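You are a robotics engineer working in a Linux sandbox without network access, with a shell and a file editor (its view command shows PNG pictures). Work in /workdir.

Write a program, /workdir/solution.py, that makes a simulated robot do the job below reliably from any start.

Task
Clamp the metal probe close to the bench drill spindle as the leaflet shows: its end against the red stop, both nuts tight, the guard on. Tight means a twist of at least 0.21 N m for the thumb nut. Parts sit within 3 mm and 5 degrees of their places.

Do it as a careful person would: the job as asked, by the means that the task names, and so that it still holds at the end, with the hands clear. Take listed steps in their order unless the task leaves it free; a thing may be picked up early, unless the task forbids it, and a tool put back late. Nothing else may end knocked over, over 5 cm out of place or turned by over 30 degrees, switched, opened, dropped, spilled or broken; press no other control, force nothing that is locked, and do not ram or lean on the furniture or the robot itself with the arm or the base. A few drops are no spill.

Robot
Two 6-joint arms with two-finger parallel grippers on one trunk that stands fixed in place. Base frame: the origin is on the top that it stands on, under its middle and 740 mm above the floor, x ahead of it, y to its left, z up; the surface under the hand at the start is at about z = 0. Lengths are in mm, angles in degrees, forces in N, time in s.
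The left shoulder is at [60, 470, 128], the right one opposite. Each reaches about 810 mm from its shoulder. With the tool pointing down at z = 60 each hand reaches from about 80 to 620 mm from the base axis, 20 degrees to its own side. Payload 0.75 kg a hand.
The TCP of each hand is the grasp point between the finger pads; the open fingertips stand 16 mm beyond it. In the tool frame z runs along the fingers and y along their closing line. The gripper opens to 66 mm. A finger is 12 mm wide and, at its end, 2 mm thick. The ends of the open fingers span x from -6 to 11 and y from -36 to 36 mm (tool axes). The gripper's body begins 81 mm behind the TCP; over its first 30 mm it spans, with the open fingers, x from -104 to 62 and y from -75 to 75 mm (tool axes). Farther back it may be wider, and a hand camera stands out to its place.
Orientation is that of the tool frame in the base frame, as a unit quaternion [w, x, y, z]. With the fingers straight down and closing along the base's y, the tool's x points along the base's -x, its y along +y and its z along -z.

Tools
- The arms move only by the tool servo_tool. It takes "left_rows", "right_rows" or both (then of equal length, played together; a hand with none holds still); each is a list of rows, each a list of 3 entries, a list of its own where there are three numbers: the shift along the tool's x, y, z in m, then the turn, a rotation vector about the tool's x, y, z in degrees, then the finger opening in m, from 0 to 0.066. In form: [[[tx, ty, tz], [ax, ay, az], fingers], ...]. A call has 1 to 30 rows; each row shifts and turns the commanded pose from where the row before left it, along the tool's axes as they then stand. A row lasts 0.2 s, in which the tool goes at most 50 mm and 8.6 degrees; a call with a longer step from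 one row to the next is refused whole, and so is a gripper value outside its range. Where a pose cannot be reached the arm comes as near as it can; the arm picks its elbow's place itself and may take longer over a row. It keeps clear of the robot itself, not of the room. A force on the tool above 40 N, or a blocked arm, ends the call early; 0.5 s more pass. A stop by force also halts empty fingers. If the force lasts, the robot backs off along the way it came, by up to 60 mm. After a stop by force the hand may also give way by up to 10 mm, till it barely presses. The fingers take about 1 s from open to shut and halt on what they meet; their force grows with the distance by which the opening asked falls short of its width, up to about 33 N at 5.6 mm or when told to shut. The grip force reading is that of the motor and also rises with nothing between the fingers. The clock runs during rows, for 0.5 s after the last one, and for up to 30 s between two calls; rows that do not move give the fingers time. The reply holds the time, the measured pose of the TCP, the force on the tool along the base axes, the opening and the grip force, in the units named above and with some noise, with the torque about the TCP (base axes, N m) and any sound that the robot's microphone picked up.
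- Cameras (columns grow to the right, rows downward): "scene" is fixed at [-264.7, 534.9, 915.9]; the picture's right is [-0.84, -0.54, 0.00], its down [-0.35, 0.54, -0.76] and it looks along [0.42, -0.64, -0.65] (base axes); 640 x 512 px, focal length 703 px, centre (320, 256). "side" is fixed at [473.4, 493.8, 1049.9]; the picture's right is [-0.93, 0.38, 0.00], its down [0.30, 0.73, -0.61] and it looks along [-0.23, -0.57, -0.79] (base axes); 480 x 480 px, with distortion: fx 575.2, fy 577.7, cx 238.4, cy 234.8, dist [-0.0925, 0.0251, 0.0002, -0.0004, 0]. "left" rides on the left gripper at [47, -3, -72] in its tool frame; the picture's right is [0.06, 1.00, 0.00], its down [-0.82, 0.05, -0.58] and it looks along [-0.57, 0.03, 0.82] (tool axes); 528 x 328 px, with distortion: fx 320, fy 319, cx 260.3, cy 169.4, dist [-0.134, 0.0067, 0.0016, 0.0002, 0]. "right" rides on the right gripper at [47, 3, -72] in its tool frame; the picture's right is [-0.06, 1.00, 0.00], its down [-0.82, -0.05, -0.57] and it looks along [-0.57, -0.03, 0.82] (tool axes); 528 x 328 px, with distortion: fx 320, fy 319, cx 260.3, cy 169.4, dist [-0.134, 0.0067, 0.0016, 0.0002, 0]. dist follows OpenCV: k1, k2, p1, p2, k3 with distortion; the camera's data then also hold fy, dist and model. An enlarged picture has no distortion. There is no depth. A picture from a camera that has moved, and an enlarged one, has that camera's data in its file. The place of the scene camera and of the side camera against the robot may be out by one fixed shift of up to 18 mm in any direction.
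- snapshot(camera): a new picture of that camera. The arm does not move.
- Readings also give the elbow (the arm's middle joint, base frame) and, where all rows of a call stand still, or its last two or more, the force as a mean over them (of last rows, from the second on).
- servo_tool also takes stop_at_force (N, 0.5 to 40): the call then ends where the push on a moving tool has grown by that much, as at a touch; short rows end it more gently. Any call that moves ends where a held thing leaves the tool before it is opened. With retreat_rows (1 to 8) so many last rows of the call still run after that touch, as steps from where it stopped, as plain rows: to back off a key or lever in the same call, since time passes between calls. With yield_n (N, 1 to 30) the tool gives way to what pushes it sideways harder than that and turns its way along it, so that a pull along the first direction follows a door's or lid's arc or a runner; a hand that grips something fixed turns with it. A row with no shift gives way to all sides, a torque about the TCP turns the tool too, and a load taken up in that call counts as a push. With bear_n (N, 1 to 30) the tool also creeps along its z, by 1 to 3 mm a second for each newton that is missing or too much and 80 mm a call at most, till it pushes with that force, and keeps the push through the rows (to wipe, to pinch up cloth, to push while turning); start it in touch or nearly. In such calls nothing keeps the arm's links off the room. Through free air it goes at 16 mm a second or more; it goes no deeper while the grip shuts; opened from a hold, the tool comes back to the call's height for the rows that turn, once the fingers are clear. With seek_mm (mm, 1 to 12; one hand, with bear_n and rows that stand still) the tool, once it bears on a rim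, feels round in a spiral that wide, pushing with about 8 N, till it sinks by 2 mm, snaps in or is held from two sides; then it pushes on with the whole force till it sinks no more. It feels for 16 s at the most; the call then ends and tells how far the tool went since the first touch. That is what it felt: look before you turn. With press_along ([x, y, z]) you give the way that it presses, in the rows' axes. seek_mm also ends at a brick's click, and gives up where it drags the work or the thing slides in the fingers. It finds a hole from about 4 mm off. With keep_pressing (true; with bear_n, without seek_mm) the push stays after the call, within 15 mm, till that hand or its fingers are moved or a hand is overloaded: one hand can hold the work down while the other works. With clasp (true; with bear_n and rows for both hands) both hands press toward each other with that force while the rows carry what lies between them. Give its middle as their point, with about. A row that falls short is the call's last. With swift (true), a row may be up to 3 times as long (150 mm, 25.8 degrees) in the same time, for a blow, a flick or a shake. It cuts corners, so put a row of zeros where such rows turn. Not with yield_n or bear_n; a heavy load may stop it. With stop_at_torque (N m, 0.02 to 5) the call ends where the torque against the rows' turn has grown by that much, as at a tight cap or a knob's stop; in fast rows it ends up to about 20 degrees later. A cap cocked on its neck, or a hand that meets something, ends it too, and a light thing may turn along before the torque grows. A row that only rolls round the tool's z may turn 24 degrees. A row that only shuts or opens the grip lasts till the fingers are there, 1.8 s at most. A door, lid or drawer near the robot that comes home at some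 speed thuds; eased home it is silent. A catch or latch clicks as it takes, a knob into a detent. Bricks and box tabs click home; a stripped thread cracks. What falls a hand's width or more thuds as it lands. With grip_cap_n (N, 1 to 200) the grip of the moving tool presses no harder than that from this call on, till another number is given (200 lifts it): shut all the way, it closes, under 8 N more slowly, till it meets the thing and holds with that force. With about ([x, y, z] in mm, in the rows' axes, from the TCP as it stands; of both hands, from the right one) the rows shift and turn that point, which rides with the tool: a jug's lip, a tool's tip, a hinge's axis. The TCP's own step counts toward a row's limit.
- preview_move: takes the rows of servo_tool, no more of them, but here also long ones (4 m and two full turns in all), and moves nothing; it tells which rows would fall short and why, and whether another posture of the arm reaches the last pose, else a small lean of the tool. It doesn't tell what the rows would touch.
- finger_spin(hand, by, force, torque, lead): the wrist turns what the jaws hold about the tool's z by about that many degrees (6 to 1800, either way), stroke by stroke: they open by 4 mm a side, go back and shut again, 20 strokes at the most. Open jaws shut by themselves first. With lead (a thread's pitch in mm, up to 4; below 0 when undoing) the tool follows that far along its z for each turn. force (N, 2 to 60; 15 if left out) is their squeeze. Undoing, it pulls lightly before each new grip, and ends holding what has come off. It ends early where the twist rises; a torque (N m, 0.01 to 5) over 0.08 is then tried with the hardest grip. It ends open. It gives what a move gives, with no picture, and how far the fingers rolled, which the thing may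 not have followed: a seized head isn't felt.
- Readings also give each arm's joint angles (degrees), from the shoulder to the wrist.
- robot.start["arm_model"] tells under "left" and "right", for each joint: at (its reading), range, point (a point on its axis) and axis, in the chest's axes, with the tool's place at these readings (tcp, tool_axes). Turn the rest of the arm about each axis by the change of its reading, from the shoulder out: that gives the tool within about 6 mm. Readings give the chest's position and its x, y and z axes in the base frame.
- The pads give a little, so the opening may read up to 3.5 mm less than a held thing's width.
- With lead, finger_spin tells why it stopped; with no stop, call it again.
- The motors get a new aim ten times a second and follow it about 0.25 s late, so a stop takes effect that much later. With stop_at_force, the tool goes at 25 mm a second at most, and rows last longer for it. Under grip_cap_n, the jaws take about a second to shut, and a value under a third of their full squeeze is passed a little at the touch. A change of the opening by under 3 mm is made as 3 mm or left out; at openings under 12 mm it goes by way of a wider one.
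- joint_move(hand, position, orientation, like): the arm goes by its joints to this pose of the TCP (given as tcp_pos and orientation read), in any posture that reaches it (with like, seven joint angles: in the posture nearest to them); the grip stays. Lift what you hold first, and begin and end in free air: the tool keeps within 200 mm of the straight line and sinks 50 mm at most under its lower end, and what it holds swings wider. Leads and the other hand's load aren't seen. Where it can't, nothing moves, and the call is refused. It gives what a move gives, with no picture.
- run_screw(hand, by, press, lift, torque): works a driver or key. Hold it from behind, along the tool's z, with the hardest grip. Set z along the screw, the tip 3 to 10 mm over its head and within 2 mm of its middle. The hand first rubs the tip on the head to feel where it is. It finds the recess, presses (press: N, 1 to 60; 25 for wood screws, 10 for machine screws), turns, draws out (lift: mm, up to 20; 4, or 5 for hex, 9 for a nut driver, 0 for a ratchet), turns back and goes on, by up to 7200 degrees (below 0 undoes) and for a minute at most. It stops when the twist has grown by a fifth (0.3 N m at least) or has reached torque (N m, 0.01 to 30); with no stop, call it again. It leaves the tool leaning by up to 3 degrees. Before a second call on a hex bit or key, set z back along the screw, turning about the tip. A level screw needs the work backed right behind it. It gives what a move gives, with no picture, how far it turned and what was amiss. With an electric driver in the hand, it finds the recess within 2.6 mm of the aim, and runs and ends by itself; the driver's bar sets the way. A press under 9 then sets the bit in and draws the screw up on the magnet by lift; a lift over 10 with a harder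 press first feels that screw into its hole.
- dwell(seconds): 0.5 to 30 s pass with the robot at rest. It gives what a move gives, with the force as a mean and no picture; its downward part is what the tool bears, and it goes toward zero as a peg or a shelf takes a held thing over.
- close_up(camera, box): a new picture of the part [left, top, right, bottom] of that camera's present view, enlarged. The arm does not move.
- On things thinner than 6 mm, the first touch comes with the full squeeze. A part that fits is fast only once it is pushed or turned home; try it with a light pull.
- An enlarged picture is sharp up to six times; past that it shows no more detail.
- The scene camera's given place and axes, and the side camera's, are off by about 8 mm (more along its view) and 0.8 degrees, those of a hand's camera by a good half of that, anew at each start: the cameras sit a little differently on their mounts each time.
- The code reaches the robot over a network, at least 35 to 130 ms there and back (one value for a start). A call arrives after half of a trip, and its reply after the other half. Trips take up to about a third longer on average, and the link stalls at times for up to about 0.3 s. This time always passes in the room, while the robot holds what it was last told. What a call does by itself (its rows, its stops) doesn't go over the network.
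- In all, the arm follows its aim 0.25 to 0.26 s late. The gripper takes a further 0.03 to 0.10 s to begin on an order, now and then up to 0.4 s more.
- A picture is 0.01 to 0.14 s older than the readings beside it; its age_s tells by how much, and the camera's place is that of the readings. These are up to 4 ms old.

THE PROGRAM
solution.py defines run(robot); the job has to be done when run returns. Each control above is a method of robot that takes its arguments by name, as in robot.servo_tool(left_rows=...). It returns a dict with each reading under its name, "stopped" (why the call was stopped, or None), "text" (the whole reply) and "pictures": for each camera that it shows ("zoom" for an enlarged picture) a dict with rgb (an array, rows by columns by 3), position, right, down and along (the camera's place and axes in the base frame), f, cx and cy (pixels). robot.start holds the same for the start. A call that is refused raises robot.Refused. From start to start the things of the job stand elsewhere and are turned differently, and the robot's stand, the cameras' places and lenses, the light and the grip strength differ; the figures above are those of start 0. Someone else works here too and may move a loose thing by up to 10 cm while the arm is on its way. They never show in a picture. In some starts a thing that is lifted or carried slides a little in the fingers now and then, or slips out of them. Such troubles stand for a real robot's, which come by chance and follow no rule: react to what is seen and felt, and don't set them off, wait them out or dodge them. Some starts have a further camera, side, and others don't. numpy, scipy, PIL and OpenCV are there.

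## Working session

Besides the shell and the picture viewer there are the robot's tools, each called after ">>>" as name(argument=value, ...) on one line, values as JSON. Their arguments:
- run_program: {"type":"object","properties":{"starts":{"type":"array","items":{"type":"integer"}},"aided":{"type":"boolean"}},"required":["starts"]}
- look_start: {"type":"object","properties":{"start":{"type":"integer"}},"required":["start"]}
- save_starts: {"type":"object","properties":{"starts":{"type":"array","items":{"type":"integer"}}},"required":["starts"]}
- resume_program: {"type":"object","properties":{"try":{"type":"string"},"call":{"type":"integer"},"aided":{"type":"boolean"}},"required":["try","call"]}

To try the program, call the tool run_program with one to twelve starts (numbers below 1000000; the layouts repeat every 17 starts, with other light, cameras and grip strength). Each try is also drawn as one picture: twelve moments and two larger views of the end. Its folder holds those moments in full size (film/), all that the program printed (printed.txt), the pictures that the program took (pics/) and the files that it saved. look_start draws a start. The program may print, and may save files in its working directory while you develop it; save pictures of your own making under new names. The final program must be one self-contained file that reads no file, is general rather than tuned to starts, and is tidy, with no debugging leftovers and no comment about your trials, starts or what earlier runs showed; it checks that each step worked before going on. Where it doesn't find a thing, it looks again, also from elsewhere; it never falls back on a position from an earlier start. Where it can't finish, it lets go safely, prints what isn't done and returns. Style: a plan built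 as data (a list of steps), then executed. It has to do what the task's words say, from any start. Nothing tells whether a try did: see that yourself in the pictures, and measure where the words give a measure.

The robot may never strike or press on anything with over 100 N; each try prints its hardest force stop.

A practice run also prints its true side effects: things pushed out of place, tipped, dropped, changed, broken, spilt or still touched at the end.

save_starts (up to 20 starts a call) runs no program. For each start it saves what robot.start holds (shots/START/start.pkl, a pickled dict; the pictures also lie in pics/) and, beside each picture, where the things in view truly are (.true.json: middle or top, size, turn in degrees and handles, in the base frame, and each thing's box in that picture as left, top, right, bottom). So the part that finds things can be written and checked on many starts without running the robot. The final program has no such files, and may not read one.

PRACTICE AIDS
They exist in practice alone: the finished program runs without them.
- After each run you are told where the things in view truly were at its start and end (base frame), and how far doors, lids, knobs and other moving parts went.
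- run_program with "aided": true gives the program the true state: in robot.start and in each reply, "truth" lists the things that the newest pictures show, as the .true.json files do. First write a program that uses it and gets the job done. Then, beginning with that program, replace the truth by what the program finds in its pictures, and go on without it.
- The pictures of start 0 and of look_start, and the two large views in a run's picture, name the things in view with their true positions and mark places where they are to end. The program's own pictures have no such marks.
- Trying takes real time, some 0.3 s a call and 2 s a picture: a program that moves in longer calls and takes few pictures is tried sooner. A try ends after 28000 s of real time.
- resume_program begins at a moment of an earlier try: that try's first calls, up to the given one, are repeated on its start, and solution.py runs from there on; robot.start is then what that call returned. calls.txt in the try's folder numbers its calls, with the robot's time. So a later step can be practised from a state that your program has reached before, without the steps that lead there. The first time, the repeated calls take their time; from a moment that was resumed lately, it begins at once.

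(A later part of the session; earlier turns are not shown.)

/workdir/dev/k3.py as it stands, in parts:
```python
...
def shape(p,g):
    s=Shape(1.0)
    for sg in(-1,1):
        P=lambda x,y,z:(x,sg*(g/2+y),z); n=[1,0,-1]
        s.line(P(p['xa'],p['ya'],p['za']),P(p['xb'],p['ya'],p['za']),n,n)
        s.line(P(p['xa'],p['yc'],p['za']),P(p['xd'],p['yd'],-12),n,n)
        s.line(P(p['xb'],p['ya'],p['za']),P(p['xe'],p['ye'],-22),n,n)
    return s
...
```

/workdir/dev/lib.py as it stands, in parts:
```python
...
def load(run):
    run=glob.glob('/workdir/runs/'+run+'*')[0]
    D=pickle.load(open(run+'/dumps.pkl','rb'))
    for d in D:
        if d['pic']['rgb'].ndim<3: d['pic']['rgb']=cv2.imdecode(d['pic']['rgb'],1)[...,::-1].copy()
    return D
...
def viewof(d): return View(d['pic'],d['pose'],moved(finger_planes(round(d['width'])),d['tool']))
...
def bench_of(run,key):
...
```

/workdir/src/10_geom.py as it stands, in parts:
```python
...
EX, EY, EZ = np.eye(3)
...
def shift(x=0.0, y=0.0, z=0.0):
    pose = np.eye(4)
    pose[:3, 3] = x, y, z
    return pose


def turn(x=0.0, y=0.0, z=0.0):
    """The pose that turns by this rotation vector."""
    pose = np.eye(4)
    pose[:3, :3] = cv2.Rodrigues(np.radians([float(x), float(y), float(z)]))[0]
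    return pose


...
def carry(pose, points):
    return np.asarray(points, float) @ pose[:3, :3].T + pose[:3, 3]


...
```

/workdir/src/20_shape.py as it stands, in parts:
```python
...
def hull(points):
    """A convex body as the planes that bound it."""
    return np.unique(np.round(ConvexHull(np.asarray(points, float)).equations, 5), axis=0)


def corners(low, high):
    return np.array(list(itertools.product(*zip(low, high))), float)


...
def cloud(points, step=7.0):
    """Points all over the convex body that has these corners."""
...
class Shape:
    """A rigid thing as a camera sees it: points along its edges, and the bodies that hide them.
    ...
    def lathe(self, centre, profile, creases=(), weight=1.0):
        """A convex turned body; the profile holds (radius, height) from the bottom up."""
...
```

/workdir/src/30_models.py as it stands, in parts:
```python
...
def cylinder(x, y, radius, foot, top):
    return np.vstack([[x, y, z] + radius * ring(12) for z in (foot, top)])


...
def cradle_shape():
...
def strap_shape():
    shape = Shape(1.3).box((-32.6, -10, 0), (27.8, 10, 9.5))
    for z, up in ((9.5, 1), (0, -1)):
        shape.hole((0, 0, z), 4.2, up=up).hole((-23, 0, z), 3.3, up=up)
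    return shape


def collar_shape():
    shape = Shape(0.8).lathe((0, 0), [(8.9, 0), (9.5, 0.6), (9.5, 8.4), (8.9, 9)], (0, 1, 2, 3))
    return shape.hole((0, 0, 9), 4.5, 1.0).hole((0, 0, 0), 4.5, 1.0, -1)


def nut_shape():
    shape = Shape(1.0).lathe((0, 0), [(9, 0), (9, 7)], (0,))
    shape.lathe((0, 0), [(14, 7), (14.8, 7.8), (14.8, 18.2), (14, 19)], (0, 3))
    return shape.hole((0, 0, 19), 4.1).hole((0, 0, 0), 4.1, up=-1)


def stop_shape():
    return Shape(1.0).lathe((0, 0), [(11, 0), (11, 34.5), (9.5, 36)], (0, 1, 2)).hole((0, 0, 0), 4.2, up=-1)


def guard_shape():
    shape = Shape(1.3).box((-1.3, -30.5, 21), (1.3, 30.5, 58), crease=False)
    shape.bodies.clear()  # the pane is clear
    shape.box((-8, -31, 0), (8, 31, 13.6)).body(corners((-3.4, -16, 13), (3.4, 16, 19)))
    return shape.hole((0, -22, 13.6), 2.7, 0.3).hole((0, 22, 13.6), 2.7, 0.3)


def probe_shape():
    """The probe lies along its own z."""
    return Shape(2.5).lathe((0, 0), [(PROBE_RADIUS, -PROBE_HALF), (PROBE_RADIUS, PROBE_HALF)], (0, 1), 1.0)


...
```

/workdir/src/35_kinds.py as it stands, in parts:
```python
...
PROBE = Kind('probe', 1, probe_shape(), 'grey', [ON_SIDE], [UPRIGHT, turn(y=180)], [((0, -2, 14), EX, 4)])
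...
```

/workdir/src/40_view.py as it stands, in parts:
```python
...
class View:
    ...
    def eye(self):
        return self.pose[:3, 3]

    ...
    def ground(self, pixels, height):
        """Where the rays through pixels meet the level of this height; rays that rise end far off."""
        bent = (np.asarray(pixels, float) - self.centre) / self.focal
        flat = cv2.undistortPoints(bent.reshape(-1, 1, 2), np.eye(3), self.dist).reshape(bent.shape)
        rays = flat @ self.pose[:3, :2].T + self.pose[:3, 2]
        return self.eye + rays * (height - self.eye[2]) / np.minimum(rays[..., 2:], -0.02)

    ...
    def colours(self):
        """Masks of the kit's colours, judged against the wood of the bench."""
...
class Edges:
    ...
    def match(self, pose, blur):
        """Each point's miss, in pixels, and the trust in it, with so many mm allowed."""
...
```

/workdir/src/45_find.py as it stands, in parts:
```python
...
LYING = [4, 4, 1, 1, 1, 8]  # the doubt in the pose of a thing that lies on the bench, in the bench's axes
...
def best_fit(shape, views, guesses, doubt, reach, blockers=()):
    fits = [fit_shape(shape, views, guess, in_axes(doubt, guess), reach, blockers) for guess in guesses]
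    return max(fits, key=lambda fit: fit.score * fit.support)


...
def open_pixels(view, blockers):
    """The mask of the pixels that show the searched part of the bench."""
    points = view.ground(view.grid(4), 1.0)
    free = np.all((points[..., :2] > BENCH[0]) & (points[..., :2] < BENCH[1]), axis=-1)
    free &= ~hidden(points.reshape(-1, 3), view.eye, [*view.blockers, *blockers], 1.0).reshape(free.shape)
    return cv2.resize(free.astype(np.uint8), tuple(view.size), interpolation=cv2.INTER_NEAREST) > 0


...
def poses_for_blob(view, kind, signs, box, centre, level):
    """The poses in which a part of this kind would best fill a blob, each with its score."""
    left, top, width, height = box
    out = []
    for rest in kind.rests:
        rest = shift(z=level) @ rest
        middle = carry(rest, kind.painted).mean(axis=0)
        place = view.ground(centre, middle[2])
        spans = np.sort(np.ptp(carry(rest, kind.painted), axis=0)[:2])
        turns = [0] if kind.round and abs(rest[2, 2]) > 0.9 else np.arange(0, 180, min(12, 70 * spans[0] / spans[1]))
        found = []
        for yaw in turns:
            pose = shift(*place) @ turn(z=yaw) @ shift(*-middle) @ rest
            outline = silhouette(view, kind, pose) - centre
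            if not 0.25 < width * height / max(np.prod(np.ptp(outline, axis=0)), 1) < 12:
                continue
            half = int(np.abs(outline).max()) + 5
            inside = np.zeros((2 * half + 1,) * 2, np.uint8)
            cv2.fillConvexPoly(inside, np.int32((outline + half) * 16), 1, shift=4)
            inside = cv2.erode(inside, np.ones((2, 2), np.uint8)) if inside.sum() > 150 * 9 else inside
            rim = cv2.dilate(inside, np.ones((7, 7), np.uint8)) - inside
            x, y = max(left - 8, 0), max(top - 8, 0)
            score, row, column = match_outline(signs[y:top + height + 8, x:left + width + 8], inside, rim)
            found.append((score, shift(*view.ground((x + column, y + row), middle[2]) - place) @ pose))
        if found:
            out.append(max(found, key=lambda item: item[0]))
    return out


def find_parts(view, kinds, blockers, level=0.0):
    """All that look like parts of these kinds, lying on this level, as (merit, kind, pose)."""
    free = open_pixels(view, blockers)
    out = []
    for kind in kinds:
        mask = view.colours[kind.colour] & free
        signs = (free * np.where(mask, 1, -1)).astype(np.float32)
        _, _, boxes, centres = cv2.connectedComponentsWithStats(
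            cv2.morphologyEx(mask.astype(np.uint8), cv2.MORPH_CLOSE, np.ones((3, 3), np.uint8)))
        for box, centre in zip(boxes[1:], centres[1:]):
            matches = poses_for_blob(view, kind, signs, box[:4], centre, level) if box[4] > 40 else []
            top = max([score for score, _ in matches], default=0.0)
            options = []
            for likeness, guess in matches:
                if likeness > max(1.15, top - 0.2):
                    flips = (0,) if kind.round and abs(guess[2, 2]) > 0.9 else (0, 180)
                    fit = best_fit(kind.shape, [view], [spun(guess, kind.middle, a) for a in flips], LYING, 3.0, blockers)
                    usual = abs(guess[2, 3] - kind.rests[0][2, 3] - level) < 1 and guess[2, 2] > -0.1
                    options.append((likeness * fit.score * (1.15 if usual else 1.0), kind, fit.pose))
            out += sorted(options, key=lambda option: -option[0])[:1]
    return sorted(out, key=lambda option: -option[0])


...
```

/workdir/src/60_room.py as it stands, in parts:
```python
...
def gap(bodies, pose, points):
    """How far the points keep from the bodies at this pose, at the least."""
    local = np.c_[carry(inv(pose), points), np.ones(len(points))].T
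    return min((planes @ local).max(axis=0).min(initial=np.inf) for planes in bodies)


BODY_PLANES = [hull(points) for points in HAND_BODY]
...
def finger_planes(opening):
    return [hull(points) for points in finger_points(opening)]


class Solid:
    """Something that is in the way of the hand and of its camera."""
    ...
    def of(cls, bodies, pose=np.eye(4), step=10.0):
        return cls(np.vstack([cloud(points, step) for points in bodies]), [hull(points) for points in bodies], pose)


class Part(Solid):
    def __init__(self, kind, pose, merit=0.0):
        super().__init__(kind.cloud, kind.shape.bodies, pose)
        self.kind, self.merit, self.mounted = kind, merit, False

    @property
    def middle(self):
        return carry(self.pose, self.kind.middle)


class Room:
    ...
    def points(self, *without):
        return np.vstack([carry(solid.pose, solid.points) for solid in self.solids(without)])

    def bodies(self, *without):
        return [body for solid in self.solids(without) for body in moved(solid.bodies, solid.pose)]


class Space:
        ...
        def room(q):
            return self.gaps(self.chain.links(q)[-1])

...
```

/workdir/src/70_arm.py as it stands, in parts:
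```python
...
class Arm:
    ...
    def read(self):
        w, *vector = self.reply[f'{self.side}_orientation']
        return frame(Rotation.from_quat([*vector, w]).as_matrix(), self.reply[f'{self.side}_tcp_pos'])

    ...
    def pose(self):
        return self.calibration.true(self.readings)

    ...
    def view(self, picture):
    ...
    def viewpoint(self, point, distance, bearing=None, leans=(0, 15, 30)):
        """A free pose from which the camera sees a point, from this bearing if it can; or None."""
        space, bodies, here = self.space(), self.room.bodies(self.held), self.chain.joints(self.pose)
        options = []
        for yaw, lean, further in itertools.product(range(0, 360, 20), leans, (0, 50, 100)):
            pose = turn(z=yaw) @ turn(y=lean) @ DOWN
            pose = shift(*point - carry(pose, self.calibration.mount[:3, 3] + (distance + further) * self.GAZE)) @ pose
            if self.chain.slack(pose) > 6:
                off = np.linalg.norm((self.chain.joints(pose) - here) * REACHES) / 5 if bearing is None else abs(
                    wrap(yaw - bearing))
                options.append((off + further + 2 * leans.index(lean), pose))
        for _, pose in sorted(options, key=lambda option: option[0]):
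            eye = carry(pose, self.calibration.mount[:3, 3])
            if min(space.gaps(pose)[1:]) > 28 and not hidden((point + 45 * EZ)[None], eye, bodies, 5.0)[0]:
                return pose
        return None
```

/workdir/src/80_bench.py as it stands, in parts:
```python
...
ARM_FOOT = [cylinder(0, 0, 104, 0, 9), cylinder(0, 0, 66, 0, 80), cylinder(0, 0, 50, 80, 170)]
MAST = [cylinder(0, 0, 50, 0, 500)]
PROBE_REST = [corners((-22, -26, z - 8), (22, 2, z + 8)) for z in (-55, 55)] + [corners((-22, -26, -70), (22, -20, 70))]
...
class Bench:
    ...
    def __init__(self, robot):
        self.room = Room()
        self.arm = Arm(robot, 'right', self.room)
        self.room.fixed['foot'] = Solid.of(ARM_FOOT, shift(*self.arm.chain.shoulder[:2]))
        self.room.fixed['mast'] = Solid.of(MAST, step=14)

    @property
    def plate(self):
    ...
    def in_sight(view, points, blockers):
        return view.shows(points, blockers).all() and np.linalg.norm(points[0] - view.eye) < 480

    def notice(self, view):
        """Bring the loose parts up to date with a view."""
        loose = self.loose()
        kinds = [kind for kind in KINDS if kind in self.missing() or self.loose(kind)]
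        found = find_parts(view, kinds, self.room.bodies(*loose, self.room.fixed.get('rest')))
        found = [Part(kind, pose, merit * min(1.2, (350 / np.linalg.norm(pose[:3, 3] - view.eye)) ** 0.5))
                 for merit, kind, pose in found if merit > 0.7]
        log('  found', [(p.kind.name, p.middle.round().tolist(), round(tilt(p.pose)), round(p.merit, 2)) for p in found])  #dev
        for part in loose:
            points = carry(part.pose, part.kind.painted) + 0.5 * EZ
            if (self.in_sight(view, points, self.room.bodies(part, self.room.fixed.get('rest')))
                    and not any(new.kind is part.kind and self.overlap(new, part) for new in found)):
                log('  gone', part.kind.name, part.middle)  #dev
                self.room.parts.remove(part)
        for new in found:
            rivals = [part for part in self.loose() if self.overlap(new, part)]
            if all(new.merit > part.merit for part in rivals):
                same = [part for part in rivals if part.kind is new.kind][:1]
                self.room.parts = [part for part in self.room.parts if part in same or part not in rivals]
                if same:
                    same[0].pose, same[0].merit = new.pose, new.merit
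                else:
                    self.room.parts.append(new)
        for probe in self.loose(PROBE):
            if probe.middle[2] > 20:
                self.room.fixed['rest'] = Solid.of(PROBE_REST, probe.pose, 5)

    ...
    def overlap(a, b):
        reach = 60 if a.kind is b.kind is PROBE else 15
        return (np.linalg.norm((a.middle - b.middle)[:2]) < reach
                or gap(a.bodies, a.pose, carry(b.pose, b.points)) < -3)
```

View /workdir/pics/m.png

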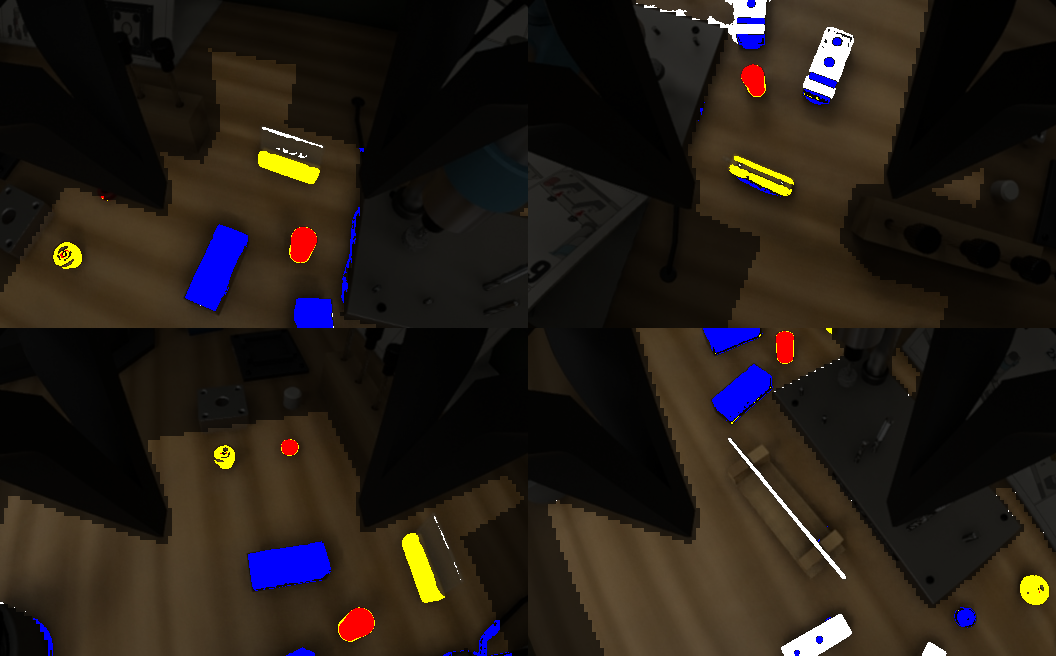

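```bash
cd /workdir && cat > /tmp/a.py <<'E'
exec(open('/workdir/dev/lib.py').read())
for run,idx in (('011',range(5,26)),('010',range(5,19))):
  D=load(run); b=bench_of('011',0)
  bl=b.room.bodies(*b.room.parts,b.room.fixed.get('rest'))
  for w,r in ((1,2.0),(6,2.0),(6,1.7)):
    sh=Shape(2.5).lathe((0,0),[(r,-90),(r,90)],(0,1),1.0); sh.edges[:,13]*=w
    for i in idx:
        v=viewof(D[i]); free=open_pixels(v,bl)
        mask=v.colours['grey']&free; signs=(free*np.where(mask,1,-1)).astype(np.float32)
        _,_,boxes,centres=cv2.connectedComponentsWithStats(cv2.morphologyEx(mask.astype(np.uint8),cv2.MORPH_CLOSE,np.ones((3,3),np.uint8)))
        for box,c in zip(boxes[1:],centres[1:]):
            if box[4]<40 or np.linalg.norm(v.ground(c,26)[:2]-[201,-193])>60: continue
            out=[]
            for like,g in poses_for_blob(v,PROBE,signs,box[:4],c,0.0):
                f=best_fit(sh,[v],[g],LYING,3.0,bl); out.append((round(like,2),round(f.score,2),f.pose[:3,3].round().tolist()))
            if out: print(run,w,r,i,out)
E
python3 /tmp/a.py | sed 's/np.float64//g'
```

```text
011 1 2.0 5 [(0.22, (0.11), [198.0, -87.0, 26.0]), (0.33, (0.26), [190.0, -88.0, 2.0])]
011 1 2.0 8 [(1.19, (0.49), [197.0, -177.0, 26.0]), (1.42, (0.51), [198.0, -172.0, 2.0])]
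011 1 2.0 10 [(0.74, (0.48), [198.0, -192.0, 26.0]), (0.84, (0.49), [184.0, -177.0, 2.0])]
011 1 2.0 11 [(1.38, (0.52), [199.0, -192.0, 26.0]), (1.55, (0.55), [184.0, -195.0, 2.0])]
011 1 2.0 12 [(1.38, (0.53), [200.0, -191.0, 26.0]), (1.53, (0.5), [195.0, -195.0, 2.0])]
011 1 2.0 13 [(1.5, (0.48), [200.0, -191.0, 26.0]), (1.6, (0.57), [205.0, -192.0, 1.0])]
011 1 2.0 14 [(0.89, (0.49), [198.0, -184.0, 26.0]), (1.01, (0.51), [194.0, -173.0, 2.0])]
011 1 2.0 15 [(0.35, (0.23), [211.0, -289.0, 26.0]), (0.67, (0.29), [200.0, -256.0, 2.0])]
011 1 2.0 17 [(1.65, (0.59), [201.0, -192.0, 25.0]), (1.69, (0.67), [209.0, -181.0, 2.0])]
011 1 2.0 20 [(0.89, (0.38), [200.0, -182.0, 26.0]), (1.07, (0.42), [211.0, -173.0, 2.0])]
011 1 2.0 21 [(0.46, (0.41), [208.0, -191.0, 26.0]), (0.92, (0.48), [219.0, -195.0, 2.0])]
011 1 2.0 22 [(1.51, (0.65), [201.0, -193.0, 26.0]), (1.57, (0.7), [211.0, -179.0, 2.0])]
011 1 2.0 23 [(0.89, (0.58), [201.0, -187.0, 26.0]), (1.01, (0.66), [212.0, -166.0, 2.0])]
011 6 2.0 5 [(0.22, (0.13), [198.0, -88.0, 26.0]), (0.33, (0.26), [190.0, -88.0, 2.0])]
011 6 2.0 8 [(1.19, (0.41), [197.0, -177.0, 26.0]), (1.42, (0.44), [198.0, -173.0, 1.0])]
011 6 2.0 10 [(0.74, (0.43), [198.0, -194.0, 26.0]), (0.84, (0.57), [185.0, -179.0, 2.0])]
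011 6 2.0 11 [(1.38, (0.61), [200.0, -192.0, 25.0]), (1.55, (0.52), [184.0, -195.0, 0.0])]
011 6 2.0 12 [(1.38, (0.55), [200.0, -191.0, 26.0]), (1.53, (0.49), [195.0, -195.0, 1.0])]
011 6 2.0 13 [(1.5, (0.54), [201.0, -191.0, 24.0]), (1.6, (0.55), [205.0, -192.0, 1.0])]
011 6 2.0 14 [(0.89, (0.48), [200.0, -185.0, 26.0]), (1.01, (0.47), [194.0, -173.0, 2.0])]
011 6 2.0 15 [(0.35, (0.29), [211.0, -293.0, 26.0]), (0.67, (0.2), [200.0, -256.0, 2.0])]
011 6 2.0 17 [(1.65, (0.54), [201.0, -191.0, 25.0]), (1.69, (0.57), [209.0, -181.0, 2.0])]
011 6 2.0 20 [(0.89, (0.36), [198.0, -182.0, 26.0]), (1.07, (0.37), [210.0, -173.0, 2.0])]
011 6 2.0 21 [(0.46, (0.48), [208.0, -191.0, 26.0]), (0.92, (0.51), [220.0, -194.0, 2.0])]
011 6 2.0 22 [(1.51, (0.59), [201.0, -193.0, 26.0]), (1.57, (0.59), [211.0, -179.0, 2.0])]
011 6 2.0 23 [(0.89, (0.55), [201.0, -188.0, 25.0]), (1.01, (0.62), [212.0, -167.0, 1.0])]
011 6 1.7 5 [(0.22, (0.11), [198.0, -87.0, 26.0]), (0.33, (0.28), [190.0, -88.0, 2.0])]
011 6 1.7 8 [(1.19, (0.44), [198.0, -175.0, 25.0]), (1.42, (0.56), [197.0, -172.0, 1.0])]
011 6 1.7 10 [(0.74, (0.46), [198.0, -194.0, 26.0]), (0.84, (0.6), [185.0, -179.0, 2.0])]
011 6 1.7 11 [(1.38, (0.6), [200.0, -192.0, 25.0]), (1.55, (0.62), [184.0, -195.0, 0.0])]
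011 6 1.7 12 [(1.38, (0.6), [201.0, -191.0, 26.0]), (1.53, (0.62), [195.0, -195.0, 1.0])]
011 6 1.7 13 [(1.5, (0.68), [201.0, -191.0, 24.0]), (1.6, (0.67), [205.0, -192.0, 2.0])]
011 6 1.7 14 [(0.89, (0.47), [199.0, -185.0, 26.0]), (1.01, (0.48), [195.0, -173.0, 2.0])]
011 6 1.7 15 [(0.35, (0.25), [211.0, -289.0, 26.0]), (0.67, (0.23), [201.0, -256.0, 2.0])]
011 6 1.7 17 [(1.65, (0.64), [201.0, -191.0, 25.0]), (1.69, (0.65), [209.0, -181.0, 2.0])]
011 6 1.7 20 [(0.89, (0.39), [199.0, -182.0, 26.0]), (1.07, (0.48), [211.0, -173.0, 2.0])]
011 6 1.7 21 [(0.46, (0.51), [207.0, -191.0, 26.0]), (0.92, (0.55), [218.0, -195.0, 2.0])]
011 6 1.7 22 [(1.51, (0.66), [201.0, -193.0, 26.0]), (1.57, (0.65), [211.0, -179.0, 2.0])]
011 6 1.7 23 [(0.89, (0.67), [201.0, -188.0, 26.0]), (1.01, (0.7), [212.0, -167.0, 2.0])]
010 1 2.0 5 [(0.23, (0.12), [196.0, -90.0, 26.0]), (0.5, (0.26), [190.0, -82.0, 2.0])]
010 1 2.0 8 [(1.2, (0.48), [197.0, -178.0, 26.0]), (1.41, (0.49), [198.0, -171.0, 2.0])]
010 1 2.0 10 [(0.76, (0.48), [199.0, -193.0, 26.0]), (0.93, (0.49), [185.0, -178.0, 2.0])]
010 1 2.0 11 [(1.36, (0.51), [199.0, -192.0, 26.0]), (1.55, (0.56), [185.0, -195.0, 1.0])]
010 1 2.0 12 [(1.41, (0.51), [200.0, -191.0, 26.0]), (1.57, (0.49), [195.0, -195.0, 2.0])]
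010 1 2.0 13 [(1.49, (0.49), [200.0, -193.0, 25.0]), (1.61, (0.56), [204.0, -192.0, 2.0])]
010 1 2.0 15 [(0.64, (0.29), [206.0, -262.0, 26.0]), (0.84, (0.3), [201.0, -251.0, 2.0])]
010 1 2.0 16 [(1.05, (0.5), [198.0, -181.0, 26.0]), (1.14, (0.49), [193.0, -176.0, 2.0])]
010 6 2.0 5 [(0.23, (0.16), [194.0, -84.0, 26.0]), (0.5, (0.26), [190.0, -82.0, 2.0])]
010 6 2.0 8 [(1.2, (0.4), [197.0, -177.0, 26.0]), (1.41, (0.45), [198.0, -171.0, 2.0])]
010 6 2.0 10 [(0.76, (0.4), [200.0, -196.0, 26.0]), (0.93, (0.52), [186.0, -181.0, 2.0])]
010 6 2.0 11 [(1.36, (0.49), [199.0, -192.0, 25.0]), (1.55, (0.54), [185.0, -195.0, 1.0])]
010 6 2.0 12 [(1.41, (0.54), [200.0, -191.0, 26.0]), (1.57, (0.46), [195.0, -195.0, 2.0])]
010 6 2.0 13 [(1.49, (0.51), [200.0, -191.0, 24.0]), (1.61, (0.53), [204.0, -192.0, 2.0])]
010 6 2.0 15 [(0.64, (0.19), [206.0, -262.0, 26.0]), (0.84, (0.2), [201.0, -255.0, 2.0])]
010 6 2.0 16 [(1.05, (0.48), [198.0, -181.0, 26.0]), (1.14, (0.41), [193.0, -176.0, 2.0])]
010 6 1.7 5 [(0.23, (0.16), [194.0, -84.0, 26.0]), (0.5, (0.28), [190.0, -82.0, 2.0])]
010 6 1.7 8 [(1.2, (0.44), [198.0, -176.0, 26.0]), (1.41, (0.5), [196.0, -164.0, 2.0])]
010 6 1.7 10 [(0.76, (0.48), [200.0, -194.0, 26.0]), (0.93, (0.51), [186.0, -179.0, 2.0])]
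010 6 1.7 11 [(1.36, (0.56), [200.0, -192.0, 25.0]), (1.55, (0.62), [185.0, -195.0, 1.0])]
010 6 1.7 12 [(1.41, (0.58), [201.0, -191.0, 26.0]), (1.57, (0.58), [195.0, -195.0, 1.0])]
010 6 1.7 13 [(1.49, (0.65), [200.0, -191.0, 24.0]), (1.61, (0.66), [204.0, -192.0, 2.0])]
010 6 1.7 15 [(0.64, (0.21), [207.0, -263.0, 26.0]), (0.84, (0.25), [202.0, -255.0, 2.0])]
010 6 1.7 16 [(1.05, (0.51), [199.0, -182.0, 26.0]), (1.14, (0.48), [194.0, -176.0, 2.0])]
```

```bash
cd /workdir && cat > /tmp/a.py <<'E'
exec(open('/workdir/dev/lib.py').read())
X,Y=pickle.load(open('/tmp/xy.pkl','rb')); X=np.array(X)
for name,bodies in (('a',[cylinder(0,0,106,0,120),cylinder(0,0,90,120,210)]),('b',[cylinder(0,0,104,0,110),cylinder(0,0,80,110,200)]),
                    ('c',[np.vstack([cylinder(0,0,106,0,110),cylinder(0,0,60,110,200)])]),('d',[np.vstack([cylinder(0,0,110,0,110),cylinder(0,0,70,110,200)])]),('e',[np.vstack([cylinder(0,0,106,0,125),cylinder(0,0,60,110,180)])]),
                    ('f',[np.vstack([cylinder(0,0,115,0,110),cylinder(0,0,70,110,180)])])):
    foot=Solid.of(bodies,shift(60,-470)); pts=carry(foot.pose,foot.points)
    G=np.array([[gap(BODY_PLANES,x,pts)-6,gap(finger_planes(34),x,pts)-0.5] for x in X]).min(axis=1)
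    print(name,'fails missed',(G[Y]>=0).sum(),np.sort(G[Y])[::-1][:6].round(),'ok lost',(G[~Y]<0).sum())
E
python3 /tmp/a.py
```

```text
a fails missed 6 [11.  9.  7.  6.  3.  2.] ok lost 386
b fails missed 18 [19. 10. 10.  9.  8.  5.] ok lost 267
c fails missed 7 [10.  9.  8.  8.  7.  1.] ok lost 281
d fails missed 5 [ 8.  6.  5.  5.  4. -2.] ok lost 349
e fails missed 8 [9. 8. 7. 7. 5. 2.] ok lost 290
f fails missed 4 [ 7.  2.  1.  1. -0. -3.] ok lost 363
```

```bash
cd /workdir && cat > src/35_kinds.py <<'E'
class Pinch(NamedTuple):
    """Where fingers can close on a part, along which way, on what width, and how far their tips go beyond."""
    point: tuple
    closing: np.ndarray
    width: float
    depth: float = 0.0


class Kind:
    """A kind of part: its looks, the ways in which it can lie, and the ways to hold it.

    The first rest is the way it comes, and the first pinch is the best.
    """

    def __init__(self, name, count, shape, colour, rests, symmetries, pinches, painted=None, level=0.0):
        self.name, self.count, self.shape, self.colour, self.level = name, count, shape, colour, level
        self.symmetries, self.pinches = symmetries, pinches
        self.round = len(symmetries) > 2
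        self.painted = shape.points if painted is None else painted
        self.rests = [shift(z=-carry(rest, shape.points)[:, 2].min()) @ rest for rest in rests]
        self.middle = (shape.points.min(axis=0) + shape.points.max(axis=0)) / 2
        self.cloud = cloud(shape.points, 4.0)


UPRIGHT, OVERTURNED, ON_SIDE = np.eye(4), turn(x=180), turn(x=90)
LIKE_A_BRICK = [UPRIGHT, turn(y=90), turn(y=-90), OVERTURNED, ON_SIDE, turn(x=-90)]
ROUND = [turn(z=angle) for angle in range(0, 360, 15)]

CRADLE = Kind('cradle', 2, cradle_shape(), 'black', LIKE_A_BRICK, [UPRIGHT],
              [Pinch((-3, 0, 12), EY, 28, 5), Pinch((-3, 0, 12), EZ, 24, 5)])
STRAP = Kind('strap', 2, strap_shape(), 'grey', LIKE_A_BRICK, [UPRIGHT],
             [Pinch((-3, 0, 5), EY, 20), Pinch((-2.4, 0, 5), EX, 60.4), Pinch((-3, 0, 5), EZ, 9.5, 3)])
COLLAR = Kind('collar', 2, collar_shape(), 'black', [UPRIGHT, ON_SIDE], ROUND, [Pinch((0, 0, 5), EY, 19)])
NUT = Kind('thumb nut', 2, nut_shape(), 'yellow', [UPRIGHT, ON_SIDE, OVERTURNED], ROUND,
           [Pinch((0, 0, 13), EY, 29.6, 4)])
STOP = Kind('end stop', 1, stop_shape(), 'red', [UPRIGHT, ON_SIDE, OVERTURNED], ROUND, [Pinch((0, 0, 20), EY, 22, 5)])
GUARD = Kind('guard', 1, guard_shape(), 'yellow', [UPRIGHT, turn(y=98)], [UPRIGHT, turn(z=180)],
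             [Pinch((0, 0, 7), EY, 62, 2), Pinch((0, 0, 40), EX, 2.6, 8)],
             painted=corners((-8, -31, 0), (8, 31, 13.6)))
PROBE = Kind('probe', 1, probe_shape(), 'grey', [ON_SIDE], [UPRIGHT, turn(y=180)],
             [Pinch((0, 0, 14), EX, 4, 10), Pinch((0, 0, 14), EX, 4, 0.8)], level=24.0)
KINDS = [CRADLE, STRAP, COLLAR, NUT, STOP, GUARD, PROBE]


E
python3 - <<'E'
s=open('/workdir/src/45_find.py').read()
s=s.replace("""        rest = shift(z=level) @ rest
""","""        rest = shift(z=max(level, kind.level)) @ rest
""")
s=s.replace("""            options = []
            for likeness, guess in matches:""","""            options = []
            for likeness, guess, usual in matches:""")
s=s.replace("""            top = max([score for score, _ in matches], default=0.0)""","""            top = max([match[0] for match in matches], default=0.0)""")
s=s.replace("""                    usual = abs(guess[2, 3] - kind.rests[0][2, 3] - level) < 1 and guess[2, 2] > -0.1
""","")
s=s.replace("""    for rest in kind.rests:
""","""    for number, rest in enumerate(kind.rests):
""")
s=s.replace("""            out.append(max(found, key=lambda item: item[0]))""","""            out.append((*max(found, key=lambda item: item[0]), number == 0))""")
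s=s.replace('''would best fill a blob, each with its score."""''','''would best fill a blob: score, pose, whether it is the usual."""''')
open('/workdir/src/45_find.py','w').write(s)

s=open('/workdir/src/60_room.py').read()
s=s.replace("""    def __init__(self, kind, pose, merit=0.0):
        super().__init__(kind.cloud, kind.shape.bodies, pose)
        self.kind, self.merit, self.mounted = kind, merit, False
""","""    def __init__(self, kind, pose, merit=0.0, seen_from=None):
        super().__init__(kind.cloud, kind.shape.bodies, pose)
        self.kind, self.merit, self.seen_from, self.mounted = kind, merit, seen_from, False
""")
open('/workdir/src/60_room.py','w').write(s)

s=open('/workdir/src/80_bench.py').read()
s=s.replace("""MAST = [""","""NEAR_ARM_FOOT = np.vstack([cylinder(0, 0, 106, 0, 10), cylinder(0, 0, 122, 60, 110), cylinder(0, 0, 76, 110, 180)])
MAST = [""")
s=s.replace("""        self.room.fixed['foot'] = Solid.of(ARM_FOOT, shift(*self.arm.chain.shoulder[:2]))
""","""        foot = shift(*self.arm.chain.shoulder[:2])
        self.room.fixed['foot'] = Solid(cloud(NEAR_ARM_FOOT, 8), [hull(points) for points in ARM_FOOT], foot)
""")
s=s.replace("""** 0.5))
                 for merit""","""** 0.5), view.eye)
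                 for merit""")
s=s.replace("""            points = carry(part.pose, part.kind.painted) + 0.5 * EZ
            if (self.in_sight(view, points, self.room.bodies(part, self.room.fixed.get('rest')))
                    and not any(new.kind is part.kind and self.overlap(new, part) for new in found)):
""","""            blockers = self.room.bodies(part, self.room.fixed.get('rest'))
            if (self.in_sight(view, carry(part.pose, part.kind.painted) + 0.5 * EZ, blockers)
                    and not any(new.kind is part.kind and self.overlap(new, part) for new in found)
                    and best_fit(part.kind.shape, [view], [part.pose], LYING, 3.0, blockers).score < 0.35):
""")
s=s.replace("""                    same[0].pose, same[0].merit = new.pose, new.merit
""","""                    same[0].pose, same[0].merit, same[0].seen_from = new.pose, new.merit, view.eye
""")
s=s.replace("""            if probe.middle[2] > 20:
""","""            if not self.probe_taken:
""")
s=s.replace("""        self.room.fixed['mast'] = Solid.of(MAST, step=14)
""","""        self.room.fixed['mast'] = Solid.of(MAST, step=14)
        self.probe_taken = False
""")
open('/workdir/src/80_bench.py','w').write(s)
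E
sed -n '/def settle/,/def grip/p' src/70_arm.py
```

```text
    def settle(self, target, way, point=TIP, tolerance=0.45):
        """Come to rest at a pose along a way, with the joints' friction taken up, till a point is on it."""
        goal = self.calibration.readings(target)
        back = self.calibration.readings(shift(*-10 * unit(way)) @ target) - goal
        back = np.where(np.abs(back) < 0.7, np.copysign(0.7, back), back)
        for attempt in range(9):
            if self.play(self.aims([goal + share * back for share in (1, 1, 0.6, 0.25, 0, 0, 0)])):
                raise Trouble('the arm met something')
            miss = carry(self.pose, point) - carry(target, point)
            along = miss @ unit(way)
            across = np.linalg.norm(miss - along * unit(way))
            turned = np.linalg.norm(untwist(inv(target) @ self.pose)[3:])
            log('  settle', attempt, miss, round(turned, 2), self.sag)  #dev
            if across < tolerance * (1 + 0.1 * attempt) and abs(along) < 1.2 and turned < 0.6:
                return
            self.learn_sag(0.9 if attempt < 2 else 0.6)

    def grip(self, opening):
```

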